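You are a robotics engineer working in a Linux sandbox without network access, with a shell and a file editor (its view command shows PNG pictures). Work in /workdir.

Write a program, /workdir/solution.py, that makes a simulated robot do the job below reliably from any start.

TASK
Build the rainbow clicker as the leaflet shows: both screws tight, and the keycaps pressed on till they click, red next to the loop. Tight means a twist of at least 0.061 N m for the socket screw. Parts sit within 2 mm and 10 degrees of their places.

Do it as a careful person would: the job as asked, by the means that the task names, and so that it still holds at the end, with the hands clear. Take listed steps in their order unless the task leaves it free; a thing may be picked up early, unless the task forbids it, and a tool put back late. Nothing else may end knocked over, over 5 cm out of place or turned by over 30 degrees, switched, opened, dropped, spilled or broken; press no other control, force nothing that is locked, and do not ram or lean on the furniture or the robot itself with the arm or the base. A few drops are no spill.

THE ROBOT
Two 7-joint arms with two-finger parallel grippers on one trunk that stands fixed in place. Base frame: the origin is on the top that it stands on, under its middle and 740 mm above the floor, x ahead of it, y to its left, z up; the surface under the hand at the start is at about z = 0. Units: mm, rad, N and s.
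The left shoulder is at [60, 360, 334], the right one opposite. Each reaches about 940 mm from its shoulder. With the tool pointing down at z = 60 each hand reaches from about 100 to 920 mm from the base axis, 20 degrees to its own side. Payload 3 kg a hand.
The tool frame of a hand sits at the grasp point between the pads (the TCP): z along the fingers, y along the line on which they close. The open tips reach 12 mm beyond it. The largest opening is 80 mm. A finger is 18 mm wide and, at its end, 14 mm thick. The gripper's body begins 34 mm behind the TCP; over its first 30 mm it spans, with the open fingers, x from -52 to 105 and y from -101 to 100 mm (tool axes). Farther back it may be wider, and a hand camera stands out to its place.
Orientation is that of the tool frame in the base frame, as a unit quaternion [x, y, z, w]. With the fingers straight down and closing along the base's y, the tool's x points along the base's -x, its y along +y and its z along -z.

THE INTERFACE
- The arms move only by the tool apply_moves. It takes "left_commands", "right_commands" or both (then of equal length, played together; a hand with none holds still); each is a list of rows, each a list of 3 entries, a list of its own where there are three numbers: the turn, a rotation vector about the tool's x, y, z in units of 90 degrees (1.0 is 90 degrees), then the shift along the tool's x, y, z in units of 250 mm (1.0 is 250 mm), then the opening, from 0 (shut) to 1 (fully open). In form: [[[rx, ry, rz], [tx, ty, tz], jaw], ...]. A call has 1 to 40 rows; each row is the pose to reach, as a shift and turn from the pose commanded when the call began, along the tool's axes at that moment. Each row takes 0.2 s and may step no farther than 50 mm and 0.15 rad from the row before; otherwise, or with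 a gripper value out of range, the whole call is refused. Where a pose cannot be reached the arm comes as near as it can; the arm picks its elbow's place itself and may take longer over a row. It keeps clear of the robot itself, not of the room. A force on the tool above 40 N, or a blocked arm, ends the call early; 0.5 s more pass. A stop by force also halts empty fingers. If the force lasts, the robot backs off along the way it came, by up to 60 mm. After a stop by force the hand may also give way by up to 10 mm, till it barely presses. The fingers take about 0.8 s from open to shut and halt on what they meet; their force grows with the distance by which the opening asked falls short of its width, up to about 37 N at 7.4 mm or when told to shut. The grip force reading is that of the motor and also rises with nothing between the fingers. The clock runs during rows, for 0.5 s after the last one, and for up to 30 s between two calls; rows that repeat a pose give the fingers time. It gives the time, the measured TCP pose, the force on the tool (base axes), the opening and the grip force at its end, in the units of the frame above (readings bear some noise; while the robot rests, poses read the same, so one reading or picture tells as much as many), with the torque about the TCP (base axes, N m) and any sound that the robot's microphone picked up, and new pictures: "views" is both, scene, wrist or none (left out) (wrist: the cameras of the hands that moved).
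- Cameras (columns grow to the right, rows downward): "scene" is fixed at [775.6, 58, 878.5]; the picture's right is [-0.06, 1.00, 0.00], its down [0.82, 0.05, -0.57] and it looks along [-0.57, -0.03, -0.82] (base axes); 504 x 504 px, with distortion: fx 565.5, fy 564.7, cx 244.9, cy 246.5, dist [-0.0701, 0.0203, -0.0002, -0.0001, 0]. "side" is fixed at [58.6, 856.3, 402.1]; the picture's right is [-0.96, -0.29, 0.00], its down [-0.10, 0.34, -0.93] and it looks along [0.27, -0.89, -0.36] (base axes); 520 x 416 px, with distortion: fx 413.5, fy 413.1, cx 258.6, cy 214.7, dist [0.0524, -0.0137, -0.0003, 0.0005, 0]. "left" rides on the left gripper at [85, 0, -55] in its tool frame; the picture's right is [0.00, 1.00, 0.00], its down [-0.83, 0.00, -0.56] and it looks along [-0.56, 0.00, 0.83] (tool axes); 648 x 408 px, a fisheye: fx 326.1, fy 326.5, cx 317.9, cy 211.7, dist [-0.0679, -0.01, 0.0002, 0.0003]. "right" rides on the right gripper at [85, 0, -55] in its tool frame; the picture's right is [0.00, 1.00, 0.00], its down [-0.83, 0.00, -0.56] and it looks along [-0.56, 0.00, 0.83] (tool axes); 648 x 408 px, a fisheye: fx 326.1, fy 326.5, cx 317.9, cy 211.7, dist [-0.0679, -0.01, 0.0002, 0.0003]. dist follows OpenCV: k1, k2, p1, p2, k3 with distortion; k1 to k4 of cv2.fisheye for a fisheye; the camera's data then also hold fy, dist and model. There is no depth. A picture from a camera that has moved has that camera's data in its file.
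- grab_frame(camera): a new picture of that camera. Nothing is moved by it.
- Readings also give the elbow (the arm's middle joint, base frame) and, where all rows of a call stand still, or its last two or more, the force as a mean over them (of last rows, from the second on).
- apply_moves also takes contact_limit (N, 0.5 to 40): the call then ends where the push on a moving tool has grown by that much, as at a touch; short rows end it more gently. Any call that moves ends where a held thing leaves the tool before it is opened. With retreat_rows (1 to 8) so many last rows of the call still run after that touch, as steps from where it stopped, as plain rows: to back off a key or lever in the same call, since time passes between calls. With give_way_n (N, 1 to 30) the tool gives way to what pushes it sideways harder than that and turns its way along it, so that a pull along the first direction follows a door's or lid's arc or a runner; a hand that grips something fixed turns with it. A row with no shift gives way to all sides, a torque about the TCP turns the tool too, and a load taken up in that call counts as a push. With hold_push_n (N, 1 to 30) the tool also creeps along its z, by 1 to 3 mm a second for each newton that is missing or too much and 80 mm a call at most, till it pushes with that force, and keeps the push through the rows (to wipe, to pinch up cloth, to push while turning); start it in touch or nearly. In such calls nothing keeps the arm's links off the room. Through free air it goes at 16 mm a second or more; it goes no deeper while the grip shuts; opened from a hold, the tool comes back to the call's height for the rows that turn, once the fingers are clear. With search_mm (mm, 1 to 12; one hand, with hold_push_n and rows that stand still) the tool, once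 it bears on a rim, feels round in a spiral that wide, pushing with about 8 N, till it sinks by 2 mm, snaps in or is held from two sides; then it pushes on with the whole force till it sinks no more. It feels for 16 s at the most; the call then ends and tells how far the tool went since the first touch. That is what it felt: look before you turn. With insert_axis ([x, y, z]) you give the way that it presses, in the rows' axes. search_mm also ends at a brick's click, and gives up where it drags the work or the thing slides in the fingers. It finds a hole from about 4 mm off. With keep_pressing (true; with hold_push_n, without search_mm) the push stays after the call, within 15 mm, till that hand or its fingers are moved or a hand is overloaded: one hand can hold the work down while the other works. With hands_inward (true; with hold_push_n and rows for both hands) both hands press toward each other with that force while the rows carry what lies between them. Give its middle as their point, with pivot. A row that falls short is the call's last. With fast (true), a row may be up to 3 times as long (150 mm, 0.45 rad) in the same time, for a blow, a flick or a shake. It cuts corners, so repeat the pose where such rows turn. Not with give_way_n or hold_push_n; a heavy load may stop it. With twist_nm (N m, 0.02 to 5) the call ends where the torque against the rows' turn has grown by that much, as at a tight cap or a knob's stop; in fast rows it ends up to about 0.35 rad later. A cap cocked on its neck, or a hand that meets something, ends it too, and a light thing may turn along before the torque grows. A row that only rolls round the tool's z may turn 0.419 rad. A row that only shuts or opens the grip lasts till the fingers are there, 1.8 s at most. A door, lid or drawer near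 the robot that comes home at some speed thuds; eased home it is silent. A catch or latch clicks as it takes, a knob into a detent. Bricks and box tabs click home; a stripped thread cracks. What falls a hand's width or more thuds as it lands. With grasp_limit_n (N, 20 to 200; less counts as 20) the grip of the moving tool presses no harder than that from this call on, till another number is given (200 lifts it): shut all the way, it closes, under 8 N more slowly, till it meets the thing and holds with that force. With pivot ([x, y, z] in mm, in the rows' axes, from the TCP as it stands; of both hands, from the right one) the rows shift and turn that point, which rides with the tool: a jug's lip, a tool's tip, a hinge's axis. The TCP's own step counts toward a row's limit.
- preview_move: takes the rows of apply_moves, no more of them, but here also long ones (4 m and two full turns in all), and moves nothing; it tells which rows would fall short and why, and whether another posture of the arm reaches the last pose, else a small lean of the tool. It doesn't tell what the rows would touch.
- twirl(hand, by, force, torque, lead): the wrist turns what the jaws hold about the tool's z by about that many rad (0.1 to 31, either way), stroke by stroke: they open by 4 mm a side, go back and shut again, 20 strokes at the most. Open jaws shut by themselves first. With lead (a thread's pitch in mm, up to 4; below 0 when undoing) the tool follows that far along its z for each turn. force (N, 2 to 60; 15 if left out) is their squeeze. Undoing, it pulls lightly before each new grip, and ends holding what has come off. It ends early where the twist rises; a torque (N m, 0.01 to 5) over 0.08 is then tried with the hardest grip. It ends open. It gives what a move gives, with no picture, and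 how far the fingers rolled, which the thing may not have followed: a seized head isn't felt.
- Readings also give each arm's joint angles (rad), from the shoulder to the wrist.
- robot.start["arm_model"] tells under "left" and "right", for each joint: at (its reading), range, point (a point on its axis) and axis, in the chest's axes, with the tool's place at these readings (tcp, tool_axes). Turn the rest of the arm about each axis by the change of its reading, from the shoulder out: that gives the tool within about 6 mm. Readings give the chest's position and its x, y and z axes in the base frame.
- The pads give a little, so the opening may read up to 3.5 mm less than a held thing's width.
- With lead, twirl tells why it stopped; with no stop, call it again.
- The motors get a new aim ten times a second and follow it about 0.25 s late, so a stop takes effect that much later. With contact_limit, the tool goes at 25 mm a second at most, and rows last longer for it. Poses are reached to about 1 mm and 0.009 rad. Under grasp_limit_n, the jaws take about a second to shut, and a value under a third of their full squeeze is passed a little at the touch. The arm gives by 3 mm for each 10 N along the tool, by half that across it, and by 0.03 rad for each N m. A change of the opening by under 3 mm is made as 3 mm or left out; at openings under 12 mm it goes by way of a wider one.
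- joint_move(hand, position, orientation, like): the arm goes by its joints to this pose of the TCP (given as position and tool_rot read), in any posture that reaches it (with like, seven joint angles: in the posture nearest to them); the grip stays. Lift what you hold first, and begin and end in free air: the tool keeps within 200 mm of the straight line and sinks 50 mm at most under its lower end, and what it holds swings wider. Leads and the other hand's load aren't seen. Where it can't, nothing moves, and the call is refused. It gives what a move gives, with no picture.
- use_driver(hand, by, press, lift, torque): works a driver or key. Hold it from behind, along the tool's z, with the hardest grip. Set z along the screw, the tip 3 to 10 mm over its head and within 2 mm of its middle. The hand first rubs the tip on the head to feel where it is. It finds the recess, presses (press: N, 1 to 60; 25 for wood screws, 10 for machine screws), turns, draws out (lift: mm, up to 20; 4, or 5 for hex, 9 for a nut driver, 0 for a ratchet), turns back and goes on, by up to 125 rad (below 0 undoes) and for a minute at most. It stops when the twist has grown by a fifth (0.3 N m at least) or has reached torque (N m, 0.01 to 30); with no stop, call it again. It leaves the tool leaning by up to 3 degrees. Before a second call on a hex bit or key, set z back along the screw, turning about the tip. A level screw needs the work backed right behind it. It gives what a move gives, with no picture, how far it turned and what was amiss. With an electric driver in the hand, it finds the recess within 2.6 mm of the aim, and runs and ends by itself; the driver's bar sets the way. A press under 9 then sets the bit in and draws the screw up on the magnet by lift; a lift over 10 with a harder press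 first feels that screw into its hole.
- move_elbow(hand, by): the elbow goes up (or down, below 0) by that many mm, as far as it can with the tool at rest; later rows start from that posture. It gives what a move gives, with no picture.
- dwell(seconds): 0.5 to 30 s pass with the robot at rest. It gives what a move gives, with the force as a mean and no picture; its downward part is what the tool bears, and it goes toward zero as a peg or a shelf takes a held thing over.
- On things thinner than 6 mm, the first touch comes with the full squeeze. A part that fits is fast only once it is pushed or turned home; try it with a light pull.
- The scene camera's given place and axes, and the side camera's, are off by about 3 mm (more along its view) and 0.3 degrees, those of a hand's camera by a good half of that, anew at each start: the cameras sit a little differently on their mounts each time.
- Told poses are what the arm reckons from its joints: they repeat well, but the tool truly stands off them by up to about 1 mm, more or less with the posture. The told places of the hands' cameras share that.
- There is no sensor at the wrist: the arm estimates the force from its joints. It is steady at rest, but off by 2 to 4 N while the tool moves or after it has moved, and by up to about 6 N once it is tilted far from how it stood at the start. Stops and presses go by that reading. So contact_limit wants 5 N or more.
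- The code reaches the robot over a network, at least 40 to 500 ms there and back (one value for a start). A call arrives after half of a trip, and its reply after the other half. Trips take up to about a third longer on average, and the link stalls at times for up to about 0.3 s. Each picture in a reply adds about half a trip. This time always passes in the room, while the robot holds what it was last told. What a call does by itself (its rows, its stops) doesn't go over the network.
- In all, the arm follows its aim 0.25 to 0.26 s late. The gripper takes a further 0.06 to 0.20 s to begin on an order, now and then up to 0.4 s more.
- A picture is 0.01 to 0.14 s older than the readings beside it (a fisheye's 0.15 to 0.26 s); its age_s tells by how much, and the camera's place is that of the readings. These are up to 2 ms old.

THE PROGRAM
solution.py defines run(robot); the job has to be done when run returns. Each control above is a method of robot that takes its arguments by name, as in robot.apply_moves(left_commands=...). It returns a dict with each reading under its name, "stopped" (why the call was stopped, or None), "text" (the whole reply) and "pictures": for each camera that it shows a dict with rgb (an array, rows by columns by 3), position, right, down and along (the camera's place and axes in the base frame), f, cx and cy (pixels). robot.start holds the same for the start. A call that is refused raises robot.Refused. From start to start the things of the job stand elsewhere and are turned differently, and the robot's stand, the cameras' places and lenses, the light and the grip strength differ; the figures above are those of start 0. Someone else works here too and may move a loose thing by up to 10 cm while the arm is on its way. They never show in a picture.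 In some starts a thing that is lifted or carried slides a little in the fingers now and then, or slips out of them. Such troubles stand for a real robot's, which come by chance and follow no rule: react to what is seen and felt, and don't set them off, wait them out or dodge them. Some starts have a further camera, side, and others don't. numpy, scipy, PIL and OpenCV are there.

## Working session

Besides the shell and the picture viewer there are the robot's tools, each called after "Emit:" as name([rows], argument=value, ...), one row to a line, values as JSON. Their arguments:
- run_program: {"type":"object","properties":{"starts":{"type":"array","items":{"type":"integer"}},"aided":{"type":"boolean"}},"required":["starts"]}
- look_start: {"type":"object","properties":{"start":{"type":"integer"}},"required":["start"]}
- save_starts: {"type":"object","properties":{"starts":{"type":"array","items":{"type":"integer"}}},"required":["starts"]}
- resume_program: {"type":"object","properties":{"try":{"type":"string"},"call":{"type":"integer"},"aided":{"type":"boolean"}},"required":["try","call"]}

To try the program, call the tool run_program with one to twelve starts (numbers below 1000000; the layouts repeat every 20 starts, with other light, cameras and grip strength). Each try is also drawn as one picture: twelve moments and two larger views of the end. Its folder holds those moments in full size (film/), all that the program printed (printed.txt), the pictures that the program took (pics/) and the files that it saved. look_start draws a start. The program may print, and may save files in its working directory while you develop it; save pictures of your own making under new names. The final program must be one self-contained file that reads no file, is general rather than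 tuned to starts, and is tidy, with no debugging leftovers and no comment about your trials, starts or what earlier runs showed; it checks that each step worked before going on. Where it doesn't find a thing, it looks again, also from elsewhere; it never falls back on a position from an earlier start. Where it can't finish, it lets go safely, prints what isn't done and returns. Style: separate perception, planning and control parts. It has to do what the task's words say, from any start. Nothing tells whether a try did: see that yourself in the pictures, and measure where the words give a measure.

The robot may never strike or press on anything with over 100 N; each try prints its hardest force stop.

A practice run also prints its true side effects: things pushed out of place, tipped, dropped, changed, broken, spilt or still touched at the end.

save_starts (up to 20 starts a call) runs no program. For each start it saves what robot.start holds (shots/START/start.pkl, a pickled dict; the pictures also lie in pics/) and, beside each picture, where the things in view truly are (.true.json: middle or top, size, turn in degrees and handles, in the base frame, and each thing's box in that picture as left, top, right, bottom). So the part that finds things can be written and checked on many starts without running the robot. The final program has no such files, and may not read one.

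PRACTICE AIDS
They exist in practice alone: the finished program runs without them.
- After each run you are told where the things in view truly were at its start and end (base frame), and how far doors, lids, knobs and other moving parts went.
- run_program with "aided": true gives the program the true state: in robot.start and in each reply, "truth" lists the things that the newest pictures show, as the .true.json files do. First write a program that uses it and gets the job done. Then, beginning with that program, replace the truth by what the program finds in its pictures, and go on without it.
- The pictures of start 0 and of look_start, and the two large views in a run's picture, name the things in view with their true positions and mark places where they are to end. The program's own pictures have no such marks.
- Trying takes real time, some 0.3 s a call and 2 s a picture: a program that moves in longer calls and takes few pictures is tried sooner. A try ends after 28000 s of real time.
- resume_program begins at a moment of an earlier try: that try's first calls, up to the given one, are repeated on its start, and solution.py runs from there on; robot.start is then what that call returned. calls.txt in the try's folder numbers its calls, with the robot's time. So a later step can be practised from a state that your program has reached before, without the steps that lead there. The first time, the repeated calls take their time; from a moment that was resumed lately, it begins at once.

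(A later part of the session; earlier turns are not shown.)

```bash
cd /workdir; cat src/4_planning.py
```

```text
# ======================================================================================
# Planning: the model of the room
# ======================================================================================

BASE = Pose()
SWITCH_FRAMES = lattice([-155, -200, -245], [10, 65], [0])
SCREW_STANDS = lattice([-155, -205], [130], [0])
LITTER = 14.0
SIDE = {"left": 1, "right": -1}
OTHER = {"left": "right", "right": "left"}


class Boxes:
    """Several boxes, laid out for quick distance checks."""

    def __init__(self, boxes):
        self.p, self.R = np.array([b.pose.p for b in boxes]), np.array([b.pose.R for b in boxes])
        self.half, self.margin = np.array([b.half for b in boxes]), np.array([b.margin for b in boxes])

    def distances(self, points):
        local = np.einsum("nmi,mij->nmj", points[:, None] - self.p, self.R)
        return norm(np.maximum(np.abs(local) - self.half, 0), axis=2) - self.margin

    def gap(self, body, frame, most=20.0):
        """The least room between these boxes and those of a body in a frame; below 0 if they overlap."""
        centres = frame(body.p)
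        near = self.distances(centres) - (norm(body.half, axis=1) + body.margin)[:, None] < most
        theirs, mine = np.nonzero(near)
        if not len(mine):
            return most
        pairs = [(centres[theirs], frame.R @ body.R[theirs], body.half[theirs]),
                 (self.p[mine], self.R[mine], self.half[mine])]
        nearest = [centres[theirs]]
        for p, R, half in pairs[::-1] * 2:
            local = np.clip(np.einsum("ni,nij->nj", nearest[-1] - p, R), -half, half)
            nearest.append(p + np.einsum("nij,nj->ni", R, local))
        first, second = (R.transpose(0, 2, 1) for _, R, _ in pairs)
        axes = unit(np.hstack([first, second, (nearest[-1] - nearest[-2])[:, None],
                               cross(first[:, :, None], second[:, None]).reshape(-1, 9, 3)]) + 1e-7)
        apart = np.abs(np.einsum("nki,ni->nk", axes, pairs[0][0] - pairs[1][0]))
        for _, R, half in pairs:
            apart -= (np.abs(axes @ R) * half[:, None]).sum(2)
        return min(most, (apart.max(1) - body.margin[theirs] - self.margin[mine]).min())


class World:
    """What is known to stand where."""

    def __init__(self, kit, leaflet, cloths):
        self.kit, self.case, self.parts = kit, kit.shifted(UP * CASE_HEIGHT), []
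        self.table = kit.p[2] - MAT_THICKNESS
        self.base_plates = [Box(BASE, (-104, 262 * side, -20), (155, 458 * side, 0)) for side in (-1, 1)]
        self.scenery = cloths + [Box(leaflet, (0, -LEAFLET_WIDTH / 2, 0),
                                     (150, LEAFLET_WIDTH / 2, LEAFLET_HEIGHT), 6)]
        self.robot = [Box(BASE, (-22, -22, -20), (22, 22, 25), 32), Box(BASE, (-120, -25, 40), (68, 25, 107), 6),
                      Box(Pose(UP * 107, leaning(np.pi, 17 * DEG)), (0, 0, 0), (0, 0, 700), 26)]
        for side in (-1, 1):
            self.robot += [Box(BASE, (60, 360 * side, 0), (60, 360 * side, 340), 68),
                           Box(BASE, (-95, 265 * side, 0), (60, 455 * side, 40))]
        self.move_kit(kit)

    def move_kit(self, kit):
        """Puts the mat, with all that is on it, somewhere else."""
        for part in self.parts:
            if self.floors[1].distance(part.pose.p) < 16:
                part.pose = kit @ self.kit.inverse @ part.pose
        self.kit, self.holder = kit, kit @ Pose(HOLDER_PLACE)
        self.floors = [Box(BASE, (-2000, -2000, -500), (2000, 2000, self.table)),
                       Box(kit, (-270, -60, -20), (270, 180, 0))] + self.base_plates
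        self.fixtures = ([Box(kit, at - (11, 11, 0), at + (11, 11, 4), 0.5) for at in SWITCH_FRAMES]
                         + [Box(kit, at - (7, 7, 0), at + (7, 7, 12), 0.5) for at in SCREW_STANDS]
                         + [Box(kit, (x - 4, 65, 0), (x + 4, 115, 9), 0.5) for x in (-52, 52)]
                         + [Box(kit, (-255, -58, -1), (-165, -38, 0)), Box(kit, (-64, -25, 0), (64, 25, 9), 0.5),
                            Box(kit, (-120, -10, 0), (120, 10, CASE_HEIGHT)),
                            Box(self.holder, (-11, -11, 0), (11, 11, HOLDER_HEIGHT), 1)])

    def move_case(self, case):
        """Takes note of a new measurement of the case; if that is well off, the mat has slid."""
        ends = lattice(SCREW_HOLES, [0], [0])
        if norm((case(ends) - self.kit(ends))[:, :2], axis=1).mean() > 3:
            self.move_kit(case.shifted(-UP * CASE_HEIGHT))
        self.case = case
        for part in self.parts:
            if part.seat:
                part.pose = case @ part.seat

    @property
    def surface(self):
        """How far the top of the clicker's body, as built so far, lies above that of the case."""
        return PLATE_SEAT * any(part.seat for part in self.parts if part.kind is TOP_PLATE)

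    @property
    def body(self):
        return Box(self.case, (-104, -19, -CASE_HEIGHT), (104, 19, self.surface))

    def loose(self, kind):
        return [part for part in self.parts if part.kind is kind and part.seat is None and part.held is None]

    def floor(self, points, more=()):
        """The height of the table, the mat, a base plate, the clicker or some more boxes at some places."""
        height = np.full(np.shape(points)[:-1], self.table)
        for box in [*self.floors[1:], self.body, *more]:
            over = (np.abs(box.pose.inverse(points))[..., :2] < box.half[:2]).all(-1)
            height = np.where(over, np.maximum(height, box.pose.p[2] + box.half[2]), height)
        return height

    def blinds(self, kind, paint):
        """Boxes round the known things that could be taken for a part by this paint."""
        boxes = self.scenery + self.robot + (self.fixtures if paint not in PAINTS else [])
        alike = {"stem": ("stem", "blue"), "blue": ("stem", "blue")}.get(paint, [paint])
        for part in self.parts:
            if part.held is None and (part.seat or (part.kind is not kind and part.kind.width > kind.width)):
                solids = zip(part.kind.boxes(part.pose, 1 if part.measured else 3), part.kind.shape.solids)
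                boxes += [box for box, (own, _) in solids if own in alike or paint not in PAINTS]
        return boxes

    def swallows(self, kind, pose):
        corners = pose(kind.middle + 0.85 * (kind.corners - kind.middle))
        return (corners[:, 2] < self.floor(corners) - 0.5).any()

    def bears(self, kind, pose, floor):
        """Whether a part can lie in this pose on a floor of that height."""
        return abs(self.floor(pose(kind.middle)) - floor) < 0.1 and not self.swallows(kind, pose)

    def props(self, kind, pose):
        """Whether a part in this pose touches two things that could hold it up."""
        others = [part for part in self.parts if part.kind is kind and norm(part.place - pose(kind.middle)) < 8]
        body = Boxes(kind.boxes(BASE))
        near = [box for box in self.floors + self.obstacles(others) if box.distance(pose(kind.corners)).min() < 20]
        return sum(Boxes([box]).gap(body, pose) < 1.5 for box in near) >= 2 and not self.swallows(kind, pose)

    def uneven(self, place):
        """Whether there is a step or a fixture near a place that a part could lean on."""
        heights = self.floor(place + ring(16, 0))
        return np.ptp(heights) > 1.5 or any(box.distance(place) < 16 for box in self.fixtures + self.scenery)

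    def obstacles(self, but=()):
        """Boxes round all that stands on the table. A screwdriver not seen elsewhere is taken to be at home."""
        boxes = self.scenery + self.robot + self.fixtures + [self.body]
        if not any(part.kind is DRIVER and (part.held or part.measured) for part in [*self.parts, *but]):
            boxes += DRIVER.boxes(self.holder, 4)
        for part in self.parts:
            if part.held is None and part not in but:
                boxes += part.kind.boxes(part.pose, 0.3 if part.seat else 1 if part.measured else 4)
        return boxes

    def hidden(self, eye, points, boxes=None):
        return np.any([box.hides(eye, points) for box in boxes or self.scenery + self.robot], 0)


# ======================================================================================
# Planning: arms and routes
# ======================================================================================

class Chain:
    """The joints of one arm."""

    def __init__(self, model, chest):
        self.zero = np.array(model["at"])
        self.low, self.high = np.array(model["range"]).T
        self.points, self.axes = chest(model["point"]), unit(model["axis"] @ chest.R.T)
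        self.tool = chest @ Pose(model["tcp"], turn(turn_vector(np.transpose(model["tool_axes"]))))

    def forward(self, joints):
        """The tool's pose, and a point and the direction of each joint's axis."""
        R, p, points, axes = np.eye(3), np.zeros(3), [], []
        for point, axis, angle in zip(self.points, self.axes, joints - self.zero):
            points.append(R @ point + p)
            axes.append(R @ axis)
            R = R @ turn(axis * angle)
            p = points[-1] - R @ point
        return Pose(p, R) @ self.tool, np.array(points), np.array(axes)

    def spare(self, joints):
        """How far the joint that is nearest to a limit stands from it."""
        return np.minimum(joints - self.low, self.high - joints).min()

    def strain(self, joints):
        """How awkward a posture is: a twisted or straight wrist, a stretched arm or a joint near its limit."""
        return (14 * ramp(abs(joints[4]), 0.6, 1.6) + 12 * ramp(abs(joints[5]), 0.4, 0.1) + 4 * abs(joints[2])
                + 30 * ramp(joints[3], 2.1, 0.8) + 8 * ramp(self.spare(joints), 0.3, 0))

    def solve(self, target, joints, steps=8, easing=0):
        """Joints near the given ones that reach the target, or None.

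        In the first `easing` steps the elbow also moves to keep joints off their limits.
        """
        for step in range(steps):
            tool, points, axes = self.forward(joints)
            error = np.r_[(target.p - tool.p) / 300, cv2.Rodrigues(target.R @ tool.R.T)[0][:, 0]]
            if step >= easing and norm(error) < 2e-3:
                return joints
            jacobian = np.vstack([cross(axes, tool.p - points).T / 300, axes.T])
            inverse = jacobian.T @ np.linalg.inv(jacobian @ jacobian.T + 1e-3 * np.eye(6))
            change = inverse @ error
            if step < easing:
                wish = ramp(joints - self.low, 0.5, 0) - ramp(self.high - joints, 0.5, 0)
                wish[2] -= 0.3 * joints[2]
                change += 0.4 * (wish - inverse @ (jacobian @ wish))
            joints = np.clip(joints + change / max(1, norm(change) / 0.6), self.low, self.high)
        return None

    def follow(self, poses, joints):
        """The joints along a run of close poses, or None if one of them comes to a limit."""
        track, least = [], min(0.06, self.spare(joints) - 0.02)
        for pose in poses:
            reached = self.solve(pose, joints)
            if reached is None or self.spare(reached) < least or np.abs(reached - joints).max() > 0.6:
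                return None
            track.append(joints := reached)
        return track

    def postures(self, target):
        """Ways to reach a pose: with the wrist behind the hand and, near the shoulder, beyond it."""
        out = target([0, 0, -207]) - self.points[0]
        if norm(out) > 805:
            return
        aim = np.arctan2(out[1], out[0]) * np.sign(self.axes[0, 2])
        wrists = [(0.0, 0.6)] + ([(2.5, -0.3), (-2.5, -0.3), (1.4, 0.3), (-1.4, 0.3)] if norm(out[:2]) < 320 else [])
        for roll, bend in wrists:
            seed = np.array([aim, 0.2, 0.0, 2.5, roll, bend, -0.8])
            tool, _, axes = self.forward(seed)
            spin = turn_vector(target.R @ tool.R.T @ turn(swing(target.R[:, 2], tool.R[:, 2])))
            seed[6] += spin @ target.R[:, 2] * (axes[6] @ tool.R[:, 2])
            joints = self.solve(target, seed, steps=24, easing=16)
            if joints is not None and self.spare(joints) > 0.08:
                yield joints

    def balls(self, joints):
        """Centres and radii of balls that cover the arm from the hand to the shoulder."""
        tool, points, _ = self.forward(joints)
        centres = np.vstack([tool([[0, 0, -135], [0, 0, -205]]), np.linspace(points[4], points[3], 6),
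                             np.linspace(points[2], points[1], 4)])
        return centres, np.r_[55, 60, 65, [75] * 9]


@lru_cache(maxsize=None)
def hand_body(opening, kind=None, held=None):
    """The boxes of a hand, and of the part that it holds, in the tool's frame."""
    camera = Pose(CAMERA_PLACE, turn([0, -34 * DEG, 0]))
    return Boxes(finger_boxes(BASE, opening) + (kind.boxes(held) if kind else []) + [
        palm_box(BASE), Box(BASE, (-32, -101, -110), (32, 101, -60), 1),
        Box(BASE, (-52, -25, -79), (-27, 25, -41), 0.5), Box(BASE, (20, -12, -100), (88, 12, -68), 1),
        Box(camera, (-8, -14, -25), (19.5, 14, -3), 1)])


def between(start, end, long_way=False, reach=45.0, twist=0.14):
    """Close poses from one tool pose up to another. The long way turns round the other way."""
    leans = [swing(-UP, pose.R[:, 2]) for pose in (start, end)]
    first, last = (turn(-lean) @ pose.R for lean, pose in zip(leans, (start, end)))
    yaw = Pose(R=last @ first.T).yaw
    yaw -= long_way * np.copysign(2 * np.pi, yaw)
    count = int(max(norm(end.p - start.p) / reach, (abs(yaw) + norm(leans[1] - leans[0])) / twist)) + 1
    return [Pose(start.p + (end.p - start.p) * share,
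                 turn(leans[0] + (leans[1] - leans[0]) * share) @ turn(UP * yaw * share) @ first)
            for share in np.arange(1, count + 1) / count]


def raised(pose, height):
    return pose.shifted(UP * max(0.0, height - pose.p[2]))


def parking(hand):
    return Pose([380, 540 * SIDE[hand], 430], tool_axes(0))


@dataclass(eq=False)
class Option:
    """One way to do something: a hand goes to the first of the poses, then on through the others."""
    cost: float
    hand: str
    poses: list
    opening: float = None


class Route:
    """Legs of close poses; with a posture, the arm then goes by its joints to `onward`."""

    def __init__(self, legs, onward=None, posture=None):
        self.legs, self.onward, self.posture = legs, onward, posture


class Planner:
    """Finds ways for one arm through the world while the other is parked."""

    def __init__(self, chains, world):
        self.chains, self.world = chains, world
        self.parked = {}
        for hand, chain in chains.items():
            centres, radii = chain.balls(next(chain.postures(parking(hand))))
            self.parked[hand] = [Box(BASE, c, c, r) for c, r in zip(centres, radii)]
            self.parked[hand].append(Box(parking(hand), (-52, -101, -110), (113, 101, 12), 10))

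    def room(self, hand, but=(), litter=0.0):
        """What is in a hand's way, with the floors raised by the height of `litter` that nobody has seen."""
        floors = [box.moved(Pose(UP * litter)) for box in self.world.floors]
        return Boxes(floors + self.world.obstacles(but) + self.parked[OTHER[hand]])

    def track(self, hand, poses, joints, room, leeway=0.0):
        """The joints along a run of close poses, if the arm's links get through it freely."""
        track = self.chains[hand].follow(poses, joints)
        if track and all(self.link_gap(hand, step, room) >= leeway for step in track):
            return track
        return None

    def link_gap(self, hand, joints, room):
        centres, radii = self.chains[hand].balls(joints)
        return (room.distances(centres[:7]).min(1) - radii[:7]).min()

    @staticmethod
    def onward(poses):
        return [poses[0]] + [p for a, b in zip(poses, poses[1:]) for p in between(a, b, twist=0.3)]

    def postures(self, hand, poses):
        """The postures from which an arm can go through the poses."""
        room = self.room(hand)
        for joints in self.chains[hand].postures(poses[0]):
            if self.track(hand, self.onward(poses), joints, room) is not None:
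                yield joints

    def reaches(self, hand, poses):
        return next(self.postures(hand, poses), None) is not None

    def detours(self, hand, start, goal):
        """Corners of ways from the start to the goal, lowest first."""
        yield []
        lowest = max(start.p[2], goal.p[2])
        heights = [lowest + 1] + [h for h in (100, 160, 240, 340, 430) if h > lowest + 20]
        for height in heights:
            yield [raised(start, height), raised(goal, height)]
        for height in [h for h in heights if h > 150]:
            ends = [raised(pose @ Pose([0, 0, -40]), height) for pose in (start, goal)]
            for axes in (goal.R, start.R, tool_axes(0)):
                yield [ends[0], Pose([400, 100 * SIDE[hand], height], axes), ends[1]]

    def routes(self, option, posture, start, joints, body):
        """Free routes to an option's first pose that leave the arm near the wanted posture."""
        hand, goal = option.hand, option.poses[0]
        room = self.room(hand, litter=LITTER)
        gaps = [room.gap(body, pose) - 0.5 for pose in (start, goal)]
        leeway = min(0, self.link_gap(hand, joints, room)) - 3

        def free(pose):
            needed = min(10, *(gap + 0.1 * norm(pose.p - end.p) for gap, end in zip(gaps, (start, goal))))
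            return room.gap(body, pose, 10) >= needed

        for corners, long_way in itertools.product(self.detours(hand, start, goal), (False, True)):
            stops = [start, *corners, goal]
            spans = [(a, b, long_way and index == max(0, len(stops) - 3))
                     for index, (a, b) in enumerate(zip(stops, stops[1:]))]
            path = [pose for span in spans for pose in between(*span, twist=0.3)]
            track = self.track(hand, path + self.onward(option.poses), joints, room, leeway)
            if track and np.abs(track[len(path)] - posture)[2:].max() < 1.1:
                if all(free(pose) for span in spans for pose in between(*span, reach=15)):
                    yield Route([between(*span) for span in spans])

    def changes(self, option, posture, start, joints, body):
        """A route that rises into free air and takes up the posture above the option's first pose."""
        hand = option.hand
        room = self.room(hand)

        def ascents(pose, joints):
            leeway, needed = min(0, self.link_gap(hand, joints, room)) - 3, min(2, room.gap(body, pose) - 0.5)
            for height, back in lattice([300, 220], [0, 80, 160]):
                corner = pose @ Pose([0, 0, -back])
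                path = between(pose, corner) + between(corner, raised(corner, height))
                track = self.track(hand, path, joints, room, leeway)
                if track and all(room.gap(body, step) > needed for step in path):
                    yield path, track[-1]

        for fall, above in itertools.islice(ascents(option.poses[0], posture), 1):
            yield from (Route([rise], fall[-1], above) for rise, _ in ascents(start, joints))
```

```bash
cd /workdir; cat src/5_handling.py
```

```text
# ======================================================================================
# Planning: looks, grasps and where to put things
# ======================================================================================

GRASP_TILTS = np.array([0, 15, -15, 30, -29, 44]) * DEG
STROKE_STEP = 60 * DEG


def spins(kind):
    """The turns about its own axis under which a part stays the same."""
    return [Pose(R=leaning(angle)) for angle in np.linspace(0, 2 * np.pi, kind.faces or 18, endpoint=False)]


def closing_lines(part, wanted=None):
    """Directions along which the fingers can close on a part, each with a cost and the point to close on."""
    kind, pose, axis = part.kind, part.pose, part.pose.R[:, 2]
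    if kind.faces or (wanted is None and abs(axis[2]) > 0.9):
        return [(0, (pose @ spin).R[:, 1], pose(kind.waist)) for spin in spins(kind)]
    across = unit(cross(axis, UP if wanted is None else cross(axis, wanted)))
    return [line for sign in (1, -1) for line in ((0, sign * across, pose(kind.waist)), (40, sign * axis, part.place))]


def squeezed(kind, held):
    """A part's pose in the hand once the fingers have centred it and turned it square to them."""
    sideways = np.array([0.0, 1.0, 0.0])
    _, line, point = max(closing_lines(Part(kind, held), sideways), key=lambda entry: entry[1] @ sideways)
    return Pose(point * [1, 0, 1], turn(swing(line, sideways))) @ held.shifted(-point)


class Handling:
    """Works out the options for seeing, taking and putting down parts."""

    def __init__(self, planner):
        self.planner, self.world = planner, planner.world
        self.failures = []

    def doubt(self, tool):
        """The extra cost of a tool pose that has failed before."""
        twists = [tool.twist_to(failed) for failed in self.failures]
        return 30 * sum(norm(twist[:3]) < 10 and norm(twist[3:]) < 0.4 for twist in twists)

    def looks(self, point, earlier=(), but=(), tilts=(15, 30, 45, 0, 60, -15)):
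        """Options for seeing a point from close by, and from another side than the earlier views."""
        obstacles = self.world.obstacles(but)
        floors = [box.moved(Pose(UP * LITTER)) for box in self.world.floors]
        room, body = Boxes(floors + self.world.obstacles()), hand_body(80)
        obstacles = [box for box in obstacles if box.distance(point) > 3]
        found = []
        for yaw, tilt, far, aside in lattice(np.arange(0, 360, 30), tilts, [1, 1.4, 2], [0, -45, 45]):
            axes = tool_axes(yaw * DEG, tilt * DEG)
            sight = axes @ np.array([-65, aside, 110]) * far
            pose = Pose(point - sight - axes @ CAMERA_PLACE, axes)
            apart = min([norm(swing(unit(sight), unit(point - view.camera.p))) for view in earlier], default=1)
            slant = norm(swing(unit(sight), -UP))
            cost = 40 * (far - 1) + 90 * ramp(apart, 0.85, 0.2) + 50 * ramp(slant, 0.6, 1.2) + 5 * slant
            if room.gap(body, pose, 12) >= 12:
                found.append((cost + self.doubt(pose), pose))
        eyes = np.reshape([pose(CAMERA_PLACE) for _, pose in found], (-1, 3))
        return [Option(cost + 100 * blind, hand, [pose], 80.0) for hand in HANDS
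                for (cost, pose), blind in zip(found, self.world.hidden(point, eyes, obstacles))]

    def overviews(self, hand, yaw, tilt):
        """Options for seeing the case and the top plate together."""
        room, body = self.planner.room(hand), hand_body(80)
        for aside, far, along in lattice([0, -0.3, 0.3], [180, 220, 270], [0, -60, 60]):
            axes = tool_axes(yaw + aside, tilt)
            pose = Pose(self.world.kit([along, 45, 16]) - axes @ (CAMERA_PLACE + far * unit([-1.0, 0, 2])), axes)
            if room.gap(body, pose) > 15:
                yield Option(30 * abs(aside) + 0.2 * far + 0.1 * abs(along), hand, [pose], 80.0)

    def touches(self, point, hands, opening):
        """Options for setting the fingertips down on a point of the clicker."""
        for hand, quarter in itertools.product(hands, range(4)):
            tool = Pose(point + UP * FINGERTIP, tool_axes(self.world.case.yaw + quarter * np.pi / 2))
            yield Option(10 * (quarter % 2), hand, [tool.shifted(UP * 25), tool], opening)

    def approach(self, part, tool, room, rise=0.0):
        """A way down to a grasp, which may be raised by up to `rise`: cost, poses and opening, or None."""
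        span = 2 * np.abs(tool.inverse(part.pose(part.kind.corners))[:, 1]).max()
        back = unit(UP - tool.R[:, 1] * tool.R[2, 1])
        least = 0.7 if rise else -0.5
        for play, cost in ((12, 0), (6, 12)):
            bodies = [hand_body(round(opening)) for opening in (span + play, span)]
            risen = 0.0
            while risen <= rise:
                grasp = tool.shifted(back * risen)
                gap = min(room.gap(body, grasp, 4) for body in bodies)
                if gap >= least:
                    top = part.pose(part.kind.corners)[:, 2].max()
                    above = grasp.shifted(back * (top + 26 - grasp.p[2]))
                    if all(room.gap(bodies[0], pose, 1) > 0.5 for pose in between(grasp, above, reach=6)):
                        return cost + 1.5 * risen + 2 * (4 - gap) + self.doubt(grasp), [above, grasp], span + play
                    break
                risen += np.clip(least + 0.05 - gap, 0.3, 3)
        return None

    def final_grasps(self, part, fees):
        """Options for taking a part in the hold in which it is built in. `fees` is each hand's cost for that."""
        room, hold = Boxes(self.world.floors + self.world.obstacles([part])), part.kind.hold
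        tools = [part.pose @ spin @ hold.inverse for spin in spins(part.kind)]
        if not part.kind.faces:
            tools = [min(tools, key=lambda tool: tool.R[2, 2])]
        for tool in tools:
            way = self.approach(part, tool, room)
            if way:
                yield from (Option(way[0] + fee, hand, *way[1:]) for hand, fee in fees.items())

    def interim_grasps(self, part):
        """Options for taking a part in order to lay it down where it is easier to get."""
        room = Boxes(self.world.floors + self.world.obstacles([part]))
        for cost, line, point in closing_lines(part):
            slope, yaw = np.arcsin(line[2]), np.arctan2(-line[0], line[1])
            rolls = np.unique(np.round(np.clip(slope, -0.4, 0.4) * np.array([0.4, 1]), 1))
            for skew, roll, tilt in lattice([0, -0.25, 0.25, -0.45, 0.45], rolls, GRASP_TILTS):
                askew = np.hypot(skew, 1.5 * (slope - roll))
                if askew > 0.6:
                    continue
                axes = turn(UP * (yaw + skew)) @ turn([roll, 0, 0]) @ tool_axes(0, tilt)
                on_pad = np.array([-11.5 * tilt, 0, FINGERTIP]) - 10 * np.array([-np.sin(tilt), 0, np.cos(tilt)])
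                way = self.approach(part, Pose(point - axes @ on_pad, axes), room, rise=9)
                if way:
                    gripped = squeezed(part.kind, way[1][1].inverse @ part.pose).R[:, 2]
                    extra = cost + 50 * askew + 6 * abs(tilt) + self.release_costs(part.kind, gripped).min()
                    yield from (Option(100 + way[0] + extra, hand, *way[1:]) for hand in HANDS)

    @staticmethod
    def release_costs(kind, axis):
        """For each tilt of the hand, the cost of letting go of a part whose axis lies so in it."""
        tilts = np.arange(-45, 61, 15) * DEG if kind is DRIVER else GRASP_TILTS
        tilts = np.arccos(np.clip([tool_axes(0, tilt)[2] @ axis for tilt in tilts], -1, 1))
        off = np.abs(tilts / DEG - kind.rests[0])
        return (1 if kind.faces else 0.4) * (off + 2 * np.maximum(off - 25, 0))

    def fees(self, kind, tasks):
        """The cost for each hand that can do it of a part's first task. `tasks` gives a hand's options."""
        fees = {}
        for hand in HANDS:
            costs = [option.cost + self.planner.chains[hand].strain(posture)
                     for option in tasks(hand, Part(kind, None, held=kind.hold))
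                     for posture in self.planner.postures(hand, option.poses)]
            if costs:
                fees[hand] = min(costs)
        return fees

    def clearings(self, part, count=10):
        """Level free places to lay a part down, each with a cost."""
        places = lattice(np.arange(210, 480, 15), np.arange(-360, 361, 15), [0])
        places[:, 2] = self.world.floor(places)
        radius = norm(part.kind.corners - part.kind.middle, axis=1).max()
        room = Boxes(self.world.obstacles([part])).distances(places + 8 * UP).min(1) - radius
        level = np.ptp(self.world.floor(places[:, None] + ring(min(radius, 40) + 16, 0)), axis=1) < 0.1
        costs = norm((places - [350, 0, 0]) * [0.07, 0.02, 0], axis=1) + 0.4 * np.maximum(0, 45 - room)
        costs[~level | (room < 10)] = np.inf
        for _ in range(count):
            best = costs.argmin()
            if costs[best] < np.inf:
                yield costs[best], places[best]
                costs[norm(places - places[best], axis=1) < 60] = np.inf

    def releases(self, hand, part, opening, fees):
        """Options for laying a held part down so that a hand can then take it in its final hold."""
        kind, room = part.kind, self.planner.room(hand)
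        body, empty = hand_body(opening + 10, kind, part.held), hand_body(opening + 10)
        costs = self.release_costs(kind, part.held.R[:, 2]) + 6 * np.abs(GRASP_TILTS)
        for (cost, place), yaw in itertools.product(self.clearings(part), np.arange(0, 360, 30) * DEG):
            onward = None
            for index in np.argsort(costs)[:3]:
                pose = kind.standing(kind.posed(place, tool_axes(yaw, GRASP_TILTS[index]) @ part.held.R), place[2] + 0.7)
                tool = pose @ part.held.inverse
                drop = max(0.0, 1.0 - room.gap(empty, tool, 1))
                poses = [tool.shifted(UP * (drop + 30)), tool.shifted(UP * drop)]
                if drop < 10 and min(room.gap(body, step, 1) for step in between(*poses, reach=10)) > 0.3:
                    onward = self.regrasp_cost(kind, pose, place[2], fees) if onward is None else onward
                    yield Option(cost + costs[index] + 2 * drop + onward + self.doubt(poses[1]), hand, poses)

    def regrasp_cost(self, kind, pose, floor, fees):
        """What the final grasp will cost once a part let go in this pose has come to rest."""
        heading = np.arctan2(pose.R[1, 2], pose.R[0, 2])
        axes = leaning(heading, kind.rests[0] * DEG) if kind.rests[0] else turn(swing(pose.R[:, 2], UP)) @ pose.R
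        part = Part(kind, kind.standing(kind.posed(pose(kind.middle), axes), floor))
        return min((option.cost + self.planner.chains[option.hand].strain(posture)
                    for option in self.final_grasps(part, fees)
                    for posture in self.planner.postures(option.hand, option.poses[1:])), default=200)

    def placings(self, seat, hover, hand, part):
        """Options for bringing a held part to a seat in the case from that high above it."""
        room, body = self.planner.room(hand, [part]), hand_body(round(part.kind.width + 8))
        for spin in spins(part.kind):
            tool = self.world.case @ seat @ spin @ part.held.inverse
            poses = [tool.shifted(UP * hover), tool]
            gap = min(room.gap(body, pose, 3) for pose in between(*poses, reach=8))
            crosswise = abs(tool.R[:, 1] @ self.world.case.R[:, 0]) * (part.kind.faces == 4)
            if gap > -0.6:
                yield Option(25 * crosswise - 3 * gap + self.doubt(tool), hand, poses)

    def homings(self, home, hover, hand, part):
        """Options for putting a held part back where it belongs, if possible turned as it was."""
        for option in self.placings(self.world.case.inverse @ home, hover, hand, part):
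            option.cost += 100 * (norm(home.twist_to(option.poses[1] @ part.held)[3:]) > 0.1)
            yield option

    def strokes(self, socket, hand, driver):
        """Options for turning a screw: down into its socket, then round clockwise as far as the wrist allows."""
        room, body, tip = self.planner.room(hand), hand_body(round(DRIVER.width)), self.world.case(socket)
        for yaw, steps in lattice(np.arange(0, 360, 30) * DEG, [4, 3, 2]):
            poses = [Pose(tip, leaning(yaw - k * STROKE_STEP)) @ driver.held.inverse for k in range(int(steps) + 1)]
            if min(room.gap(body, pose) for pose in self.planner.onward(poses)) > 15:
                yield Option(20 * (4 - steps) + self.doubt(poses[0]), hand, [poses[0].shifted(UP * 18)] + poses)
```

```bash
cd /workdir; cat src/6_control.py; cat src/7_job.py
```

```text
# ======================================================================================
# Control
# ======================================================================================

class Setback(Exception):
    """A step did not work out; it may when tried anew."""


class NoWay(Setback):
    """The arms cannot get to a pose."""


class BadHold(Setback):
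    """A part does not sit in the fingers as it should."""


class Arm:
    """Commands to one arm, and its newest readings."""

    def __init__(self, robot, hand):
        self.robot, self.hand, self.reply = robot, hand, robot.start
        self.opening = min(80.0, self.width)
        self.load, self.clicks = None, 0
        self.mount, self.gains = np.zeros(6), np.ones(3, np.float32)

    def reading(self, name):
        return np.array(self.reply[f"{self.hand}_{name}"], float)

    @property
    def pose(self):
        return Pose(self.reading("position"), Rotation.from_quat(self.reading("tool_rot")).as_matrix())

    @property
    def joints(self):
        return self.reading("joint angles")

    @property
    def width(self):
        return float(self.reading("grip_width"))

    @property
    def twist(self):
        """The torque against a clockwise turn, as seen from above."""
        return self.reading("torque")[2]

    @property
    def lowest(self):
        """The height of the fingers' lowest corner."""
        return min(box.points()[:, 2].min() for box in finger_boxes(self.pose, self.width))

    def rows(self, steps):
        """Poses in the frame of the pose last commanded, as rows whose turns run on without a jump."""
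        rows, last = [], np.zeros(3)
        for step in steps:
            vector = turn_vector(step.R)
            last = min((vector + k * 2 * np.pi * unit(vector) for k in (0, -1, 1)), key=lambda v: norm(v - last))
            rows.append([(last / (90 * DEG)).tolist(), (step.p / 250).tolist(), self.opening / 80])
        return {f"{self.hand}_commands": rows}

    def play(self, steps, **options):
        self.reply = self.robot.apply_moves(**self.rows(steps), **options)
        self.clicks += any(sound in str(self.reply.get("heard")) for sound in ("snap", "click"))
        return self.reply["stopped"]

    def run(self, poses, **options):
        """Goes through close poses in free air."""
        origin = self.pose
        while poses:
            steps = [origin.inverse @ pose for pose in poses[:40]]
            steps = list(itertools.takewhile(lambda step: norm(turn_vector(step.R)) < 3, steps))
            stopped = self.play(steps, **options)
            if stopped:
                raise Setback(f"the {self.hand} arm was stopped: {stopped}")
            origin, poses = poses[len(steps) - 1], poses[len(steps):]
        miss = self.pose.twist_to(origin)
        if norm(miss[:3]) > 8 or norm(miss[3:]) > 0.08:
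            raise NoWay(f"the {self.hand} arm fell short")

    def follow(self, legs):
        """Goes along legs, resting at the corners; an empty hand turns twice as fast."""
        poses = []
        for leg in legs:
            brisk = self.load is None and norm(leg[-1].p - leg[0].p) < 25 * len(leg)
            poses += poses[-1:] + (leg[::-2][::-1] if brisk else leg)
        self.run(poses, fast=self.load is None)

    def move(self, target, reach=45.0):
        self.run(between(self.pose, target, reach=reach))

    def settle(self, target, tolerance=0.3):
        """Goes to a pose, slowly at the end, and takes out what friction leaves of the error at the load's tip."""
        way, tip = target.p - self.pose.p, self.load.held.p if self.load else np.zeros(3)
        near = target.shifted(-way * min(1, 3.9 / (norm(way) + 1e-9)))
        self.run(between(self.pose, near, reach=8) + between(near, target, reach=1.4))
        for _ in range(4):
            miss, skew = target(tip) - self.pose(tip), self.pose.twist_to(target)[3:]
            skew *= np.abs(skew) > 0.012
            if np.abs(miss * [1, 1, 0.6]).max() <= tolerance and not skew.any():
                break
            self.play([Pose(tip).nudged(0.7 * np.r_[miss @ self.pose.R, skew]) @ Pose(-tip)])

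    def nudge(self, shift, pace=8.0, **options):
        """Shifts the commanded pose, whatever the tool bears on."""
        count = int(norm(shift) / pace) + 1
        return self.play([Pose(shift @ self.pose.R * k / count) for k in range(1, count + 1)], **options)

    def press(self, depth):
        """Pushes down lightly by that much and takes back what the tool did not go."""
        goal = self.pose.p[2] - depth
        if not self.nudge(-UP * depth, pace=max(1.5, depth / 12), contact_limit=20):
            self.ease(goal)

    def ease(self, commanded):
        """Takes the load off a tool that was sent down to a height and did not get there."""
        stuck = self.pose.p[2] - commanded
        if stuck > 0.9:
            self.nudge(UP * (stuck - 0.6), pace=4.0)

    def press_till_click(self):
        """Pushes down harder and harder, up to about 35 N. Tells whether it clicked."""
        commanded, clicks = self.pose.p[2], self.clicks
        for step in (4, 2.5, 2.5, 2, 1.5):
            commanded -= step
            if self.nudge(-UP * step, pace=1.5):
                return self.clicks > clicks
            if self.clicks > clicks or norm(self.reading("contact_force")) > 33:
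                break
        self.ease(commanded)
        return self.clicks > clicks

    def spin(self, tip, angle, pace=0.44, **options):
        """Turns the tool clockwise about the upright line through a point of its frame."""
        down = -UP @ self.pose.R
        turns = [turn(down * a) for a in np.linspace(0, angle, int(abs(angle) / pace) + 2)[1:]]
        return self.play([Pose(tip - R @ tip, R) for R in turns], fast=True, **options)

    def change_posture(self, target, posture):
        try:
            self.reply = self.robot.joint_move(hand=self.hand, position=target.p.tolist(), like=posture.tolist(),
                                               orientation=Rotation.from_matrix(target.R).as_quat().tolist())
        except self.robot.Refused:
            return False
        if self.reply["stopped"]:
            raise Setback(f"the {self.hand} arm was stopped: {self.reply['stopped']}")
        return True

    def can_pass(self, poses):
        """Asks the robot whether its own joints and links let the tool through these poses."""
        origin = self.pose.inverse
        steps = [origin @ pose for pose in poses[::-(len(poses) // 20 + 1)][::-1]]
        try:
            reply = self.robot.preview_move(**self.rows(steps))
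        except self.robot.Refused:
            return False
        return f"{self.hand} hand would fall short" not in reply

    def grip(self, opening):
        self.opening = opening
        self.play([BASE])

    def look(self):
        self.play([BASE], views="wrist")
        return self.corrected(View(self.reply["pictures"][self.hand], self.hand, self.pose, self.width))

    def corrected(self, view):
        view.correct(self.mount, self.gains)
        return view


class Pilot:
    """Takes the arms to where the planner's options begin, one arm at a time."""

    def __init__(self, arms, planner, active):
        self.arms, self.planner, self.active = arms, planner, active

    def effort(self, option):
        arm, goal = self.arms[option.hand], option.poses[0]
        twist = arm.pose.twist_to(goal)
        return (option.cost + 2 * norm(twist[3:]) + 0.005 * norm(twist[:3])
                + 0.11 * max(0, -SIDE[option.hand] * goal.p[1]) + 10 * (self.active == OTHER[option.hand]))

    def take(self, options, what, limit=np.inf):
        """Goes to the first pose of the best option that can be reached; gives that option and its arm."""
        order = itertools.count()
        queue = sorted((self.effort(option), next(order), option, None, False)
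                       for option in options if self.arms[OTHER[option.hand]].load is None)
        while queue and queue[0][0] < limit:
            cost, _, option, posture, anew = heapq.heappop(queue)
            if posture is None:
                for posture, anew in itertools.product(self.planner.postures(option.hand, option.poses), (0, 1)):
                    extra = self.planner.chains[option.hand].strain(posture) + 12 * anew
                    heapq.heappush(queue, (cost + extra, next(order), option, posture, anew))
                continue
            with suppress(NoWay):
                if (not anew or self.change_posture(option, posture)) and self.travel(option, posture):
                    return option, self.arms[option.hand]
        raise NoWay(f"found no way to {what}")

    def clear_fingers(self, arm, opening):
        """Raises an empty hand till its fingers are free to move to another opening."""
        room = self.planner.room(arm.hand)
        bodies = [hand_body(round(width)) for width in np.linspace(arm.width, opening, 4)]
        for rise in range(0, 121, 15):
            if all(room.gap(body, arm.pose.shifted(UP * rise), 3) >= 3 for body in bodies):
                return rise and arm.nudge(UP * rise, pace=15)

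    def plans(self, finder, option, posture):
        arm = self.arms[option.hand]
        if arm.load:
            body = hand_body(arm.width, arm.load.kind, arm.load.held)
        else:
            body = hand_body(option.opening or arm.opening)
            self.clear_fingers(arm, option.opening or arm.opening)
        for route in itertools.islice(finder(option, posture, arm.pose, arm.joints, body), 3):
            if self.active == OTHER[option.hand]:
                self.park()
            yield route

    def travel(self, option, posture):
        arm = self.arms[option.hand]
        for route in self.plans(self.planner.routes, option, posture):
            if arm.can_pass(sum(route.legs, []) + self.planner.onward(option.poses)):
                self.active = option.hand
                if arm.load is None:
                    arm.opening = option.opening or arm.opening
                arm.follow(route.legs)
                return True
        return False

    def change_posture(self, option, posture):
        arm = self.arms[option.hand]
        for route in self.plans(self.planner.changes, option, posture):
            if arm.can_pass(route.legs[0]):
                self.active = option.hand
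                if norm(arm.pose.p - route.legs[0][-1].p) > 10:
                    arm.follow(route.legs)
                return arm.change_posture(route.onward, route.posture)
        return False

    def park(self):
        """Takes the arm that is out back to its side, in its usual posture."""
        if self.active:
            arm, target = self.arms[self.active], parking(self.active)
            usual = next(self.planner.chains[arm.hand].postures(target))
            try:
                self.take([Option(0, arm.hand, [target])], "park")
            except NoWay:
                arm.nudge(UP * max(20, 260 - arm.pose.p[2]), pace=30)
            if np.abs(arm.joints - usual).max() > 0.3:
                arm.change_posture(target, usual)
            if norm(arm.pose.p - target.p) > 30:
                raise Setback(f"the {arm.hand} arm cannot get out of the way")
            self.active = None


# ======================================================================================
# The job: finding things
# ======================================================================================

# Camera places (for the left hand) and tilts from which the whole table is seen.
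SURVEY = [(400, 400, 380, 34), (270, 300, 370, 42), (270, 150, 370, 48), (400, 110, 380, 32)]
# How many parts of each kind lie about, the easiest to tell first.
STOCK = {**dict.fromkeys(CAPS, 1), SWITCH: len(POCKETS), SCREW: len(SCREW_HOLES)}


class Scout:
    """Takes the cameras round the table and keeps the model of the room up to date."""

    def __init__(self, robot):
        self.arms = {hand: Arm(robot, hand) for hand in HANDS}
        chest = Pose(robot.start["chest position"], turn(turn_vector(np.transpose(robot.start["chest axes"]))))
        self.chains = {hand: Chain(robot.start["arm_model"][hand], chest) for hand in HANDS}
        self.world = self.handling = self.pilot = self.loop_side = None
        self.dead_ends, self.surveys = [], 0

    def survey_poses(self, hand):
        """The poses of a survey; each later survey looks from somewhat elsewhere."""
        stray = min(self.surveys, 1) * leaning(2.4 * self.surveys)[:, 0]
        for x, y, z, tilt in SURVEY:
            axes = tool_axes(0.3 * stray[1], tilt * DEG)
            yield Pose([x, y * SIDE[hand], z] + 30 * stray - axes @ CAMERA_PLACE, axes)

    def first_survey(self):
        for arm in self.arms.values():
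            above = raised(arm.pose, 345)
            arm.follow([between(arm.pose, above), between(above, parking(arm.hand))])
        views = []
        for hand in ("left", "right"):
            for pose in self.survey_poses(hand):
                self.arms[hand].move(pose)
                views.append(self.arms[hand].look())
            if hand == "left":
                self.arms[hand].move(parking(hand))
        self.surveys += 1
        return views

    def survey(self):
        views = []
        for hand in sorted(HANDS, key=lambda hand: hand != self.pilot.active):
            for pose in self.survey_poses(hand):
                with suppress(NoWay):
                    views.append(self.view([Option(0, hand, [pose], 80.0)], "the table"))
        self.surveys += 1
        return views

    def view(self, options, what):
        return self.pilot.take(options, f"see {what}")[1].look()

    def fit_kit(self, views, plate, case, height_slack):
        """Measures the kit and the cameras; gives the kit's frame and the top plate's pose."""
        (plate, case), mounts = calibrate(views, [PLATE, case_shape()], [plate, case], height_slack)
        kit = Pose([*case.p[:2], (case.p[2] - CASE_HEIGHT + plate.p[2] - PLATE_REST[2]) / 2], leaning(case.yaw))
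        for hand, arm in self.arms.items():
            own = [view for view in views if view.hand == hand]
            arm.mount, arm.gains = mounts[hand], arm.gains * white_balance(own, kit)
            for view in own:
                arm.corrected(view)
        return kit, Pose([*plate.p[:2], kit.p[2] + PLATE_REST[2]], plate.R)

    def furnish(self, world, plate, views, active):
        """Takes up a new model of the room, with the parts that the views show."""
        world.parts = [Part(TOP_PLATE, plate, measured=True, flat=True), Part(DRIVER, world.holder, flat=True)]
        planner = Planner(self.chains, world)
        self.world, self.handling, self.pilot = world, Handling(planner), Pilot(self.arms, planner, active)
        for kind in STOCK:
            self.note(kind, sightings(views, kind, world))

    def feel_case(self, hand):
        """How much higher than it looks a hand feels the top of the case to be."""
        option, arm = self.pilot.take(self.handling.touches(self.world.case.p, [hand], 12.0), "touch the case")
        arm.settle(option.poses[1].shifted(UP * 3), tolerance=1)
        arm.press(6)
        error = arm.lowest - self.world.case.p[2]
        arm.nudge(UP * 25)
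        return error

    def learn_table(self):
        views = self.first_survey()
        plate = spot_plate(views, 18)
        if plate is None:
            raise Setback("cannot find the kit")
        plate = search(views, PLATE, [plate], lattice(*[np.arange(-4, 5)] * 2, np.arange(-8, 9, 2)))[0]
        kit, plate = self.fit_kit(views, plate, plate @ Pose(UP * CASE_HEIGHT - PLATE_REST), 50)
        scenery = find_leaflet(views, kit), find_cloths(views, kit)
        self.furnish(World(kit, *scenery), plate, views, "right")
        for hand in ("right", "left"):
            for yaw, tilt in np.array([(0, 0), (-80, 10), (0, 40), (90, 0), (170, 10)]) * DEG:
                with suppress(NoWay):
                    views.append(self.view(self.handling.overviews(hand, -SIDE[hand] * yaw, tilt), "the kit"))
        kit, plate = self.fit_kit(views, plate, self.world.case, 50)
        self.world.move_kit(kit)
        self.world.move_case(kit.shifted(UP * CASE_HEIGHT))
        errors = []
        for hand in ("left", "right"):
            with suppress(NoWay):
                errors.append(self.feel_case(hand))
        rise = UP * np.mean([error for error in errors if abs(error) < 2.8] or [0])
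        kit, plate = self.fit_kit(views, plate.shifted(rise), self.world.case.shifted(rise), 0.02)
        self.furnish(World(kit, *scenery), plate, views, self.pilot.active)
        self.loop_side = loop_side(views, self.world.case)

    def note(self, kind, seen):
        """Takes the likeliest of the sightings and of the known loose parts of a kind as its parts."""
        parts = self.world.loose(kind)
        for place, backing in seen:
            if all(norm((place - part.place)[:2]) > 14 for part in parts):
                backing *= 0.6 ** sum(other is kind and norm(place - at) < 14 for other, at in self.dead_ends)
                parts.append(Part(kind, kind.posed(place, np.eye(3)), backing))
        others = [part for part in self.world.parts if part not in parts]
        missing = STOCK.get(kind, 1) - sum(part.kind is kind for part in others)
        spare = 2 if missing and kind in (SWITCH, SCREW) else 0
        self.world.parts = others + sorted(parts, key=lambda part: -part.backing)[:missing + spare]

    def locate(self, kind):
        """Finds a loose part of a kind and measures how it lies."""
        for attempt in range(4):
            if attempt:
                self.note(kind, sightings(self.survey(), kind, self.world))
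            for _ in range(6):
                part = max(self.world.loose(kind), key=lambda part: part.backing, default=None)
                if part and self.examine(part):
                    return part
        raise Setback(f"cannot find the {kind.name}")

    def examine(self, part):
        """Looks at a part from close by. If it is not there, notes what is to be seen round about."""
        kind, place, views = part.kind, part.place, []
        while len(views) < 4:
            views.append(self.view(self.handling.looks(place, views, [part]), f"the {kind.name}"))
            if len(views) < (2 if kind.faces else 3):
                continue
            (pose, score), flat = refit(views, kind, part.pose) if part.flat else (None, 0), True
            if score > kind.convincing:
                break
            seen = sightings(views[-2:], kind, self.world, place[:2] - 140, place[:2] + 140)
            near = [at for at, _ in seen if norm((at - place)[:2]) < 30]
            if near:
                pose, score, flat = fit_part(views, kind, min(near, key=lambda at: norm(at - place)), self.world)
            if not near or score < kind.convincing / 2 or (flat and score > kind.convincing + 0.1):
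                break
        if score > kind.convincing:
            part.pose, part.flat, part.measured = pose, flat, True
            return True
        self.dead_ends.append((kind, place))
        self.world.parts.remove(part)
        self.note(kind, [(at, backing) for at, backing in seen if backing > 0.3])
        return False
```

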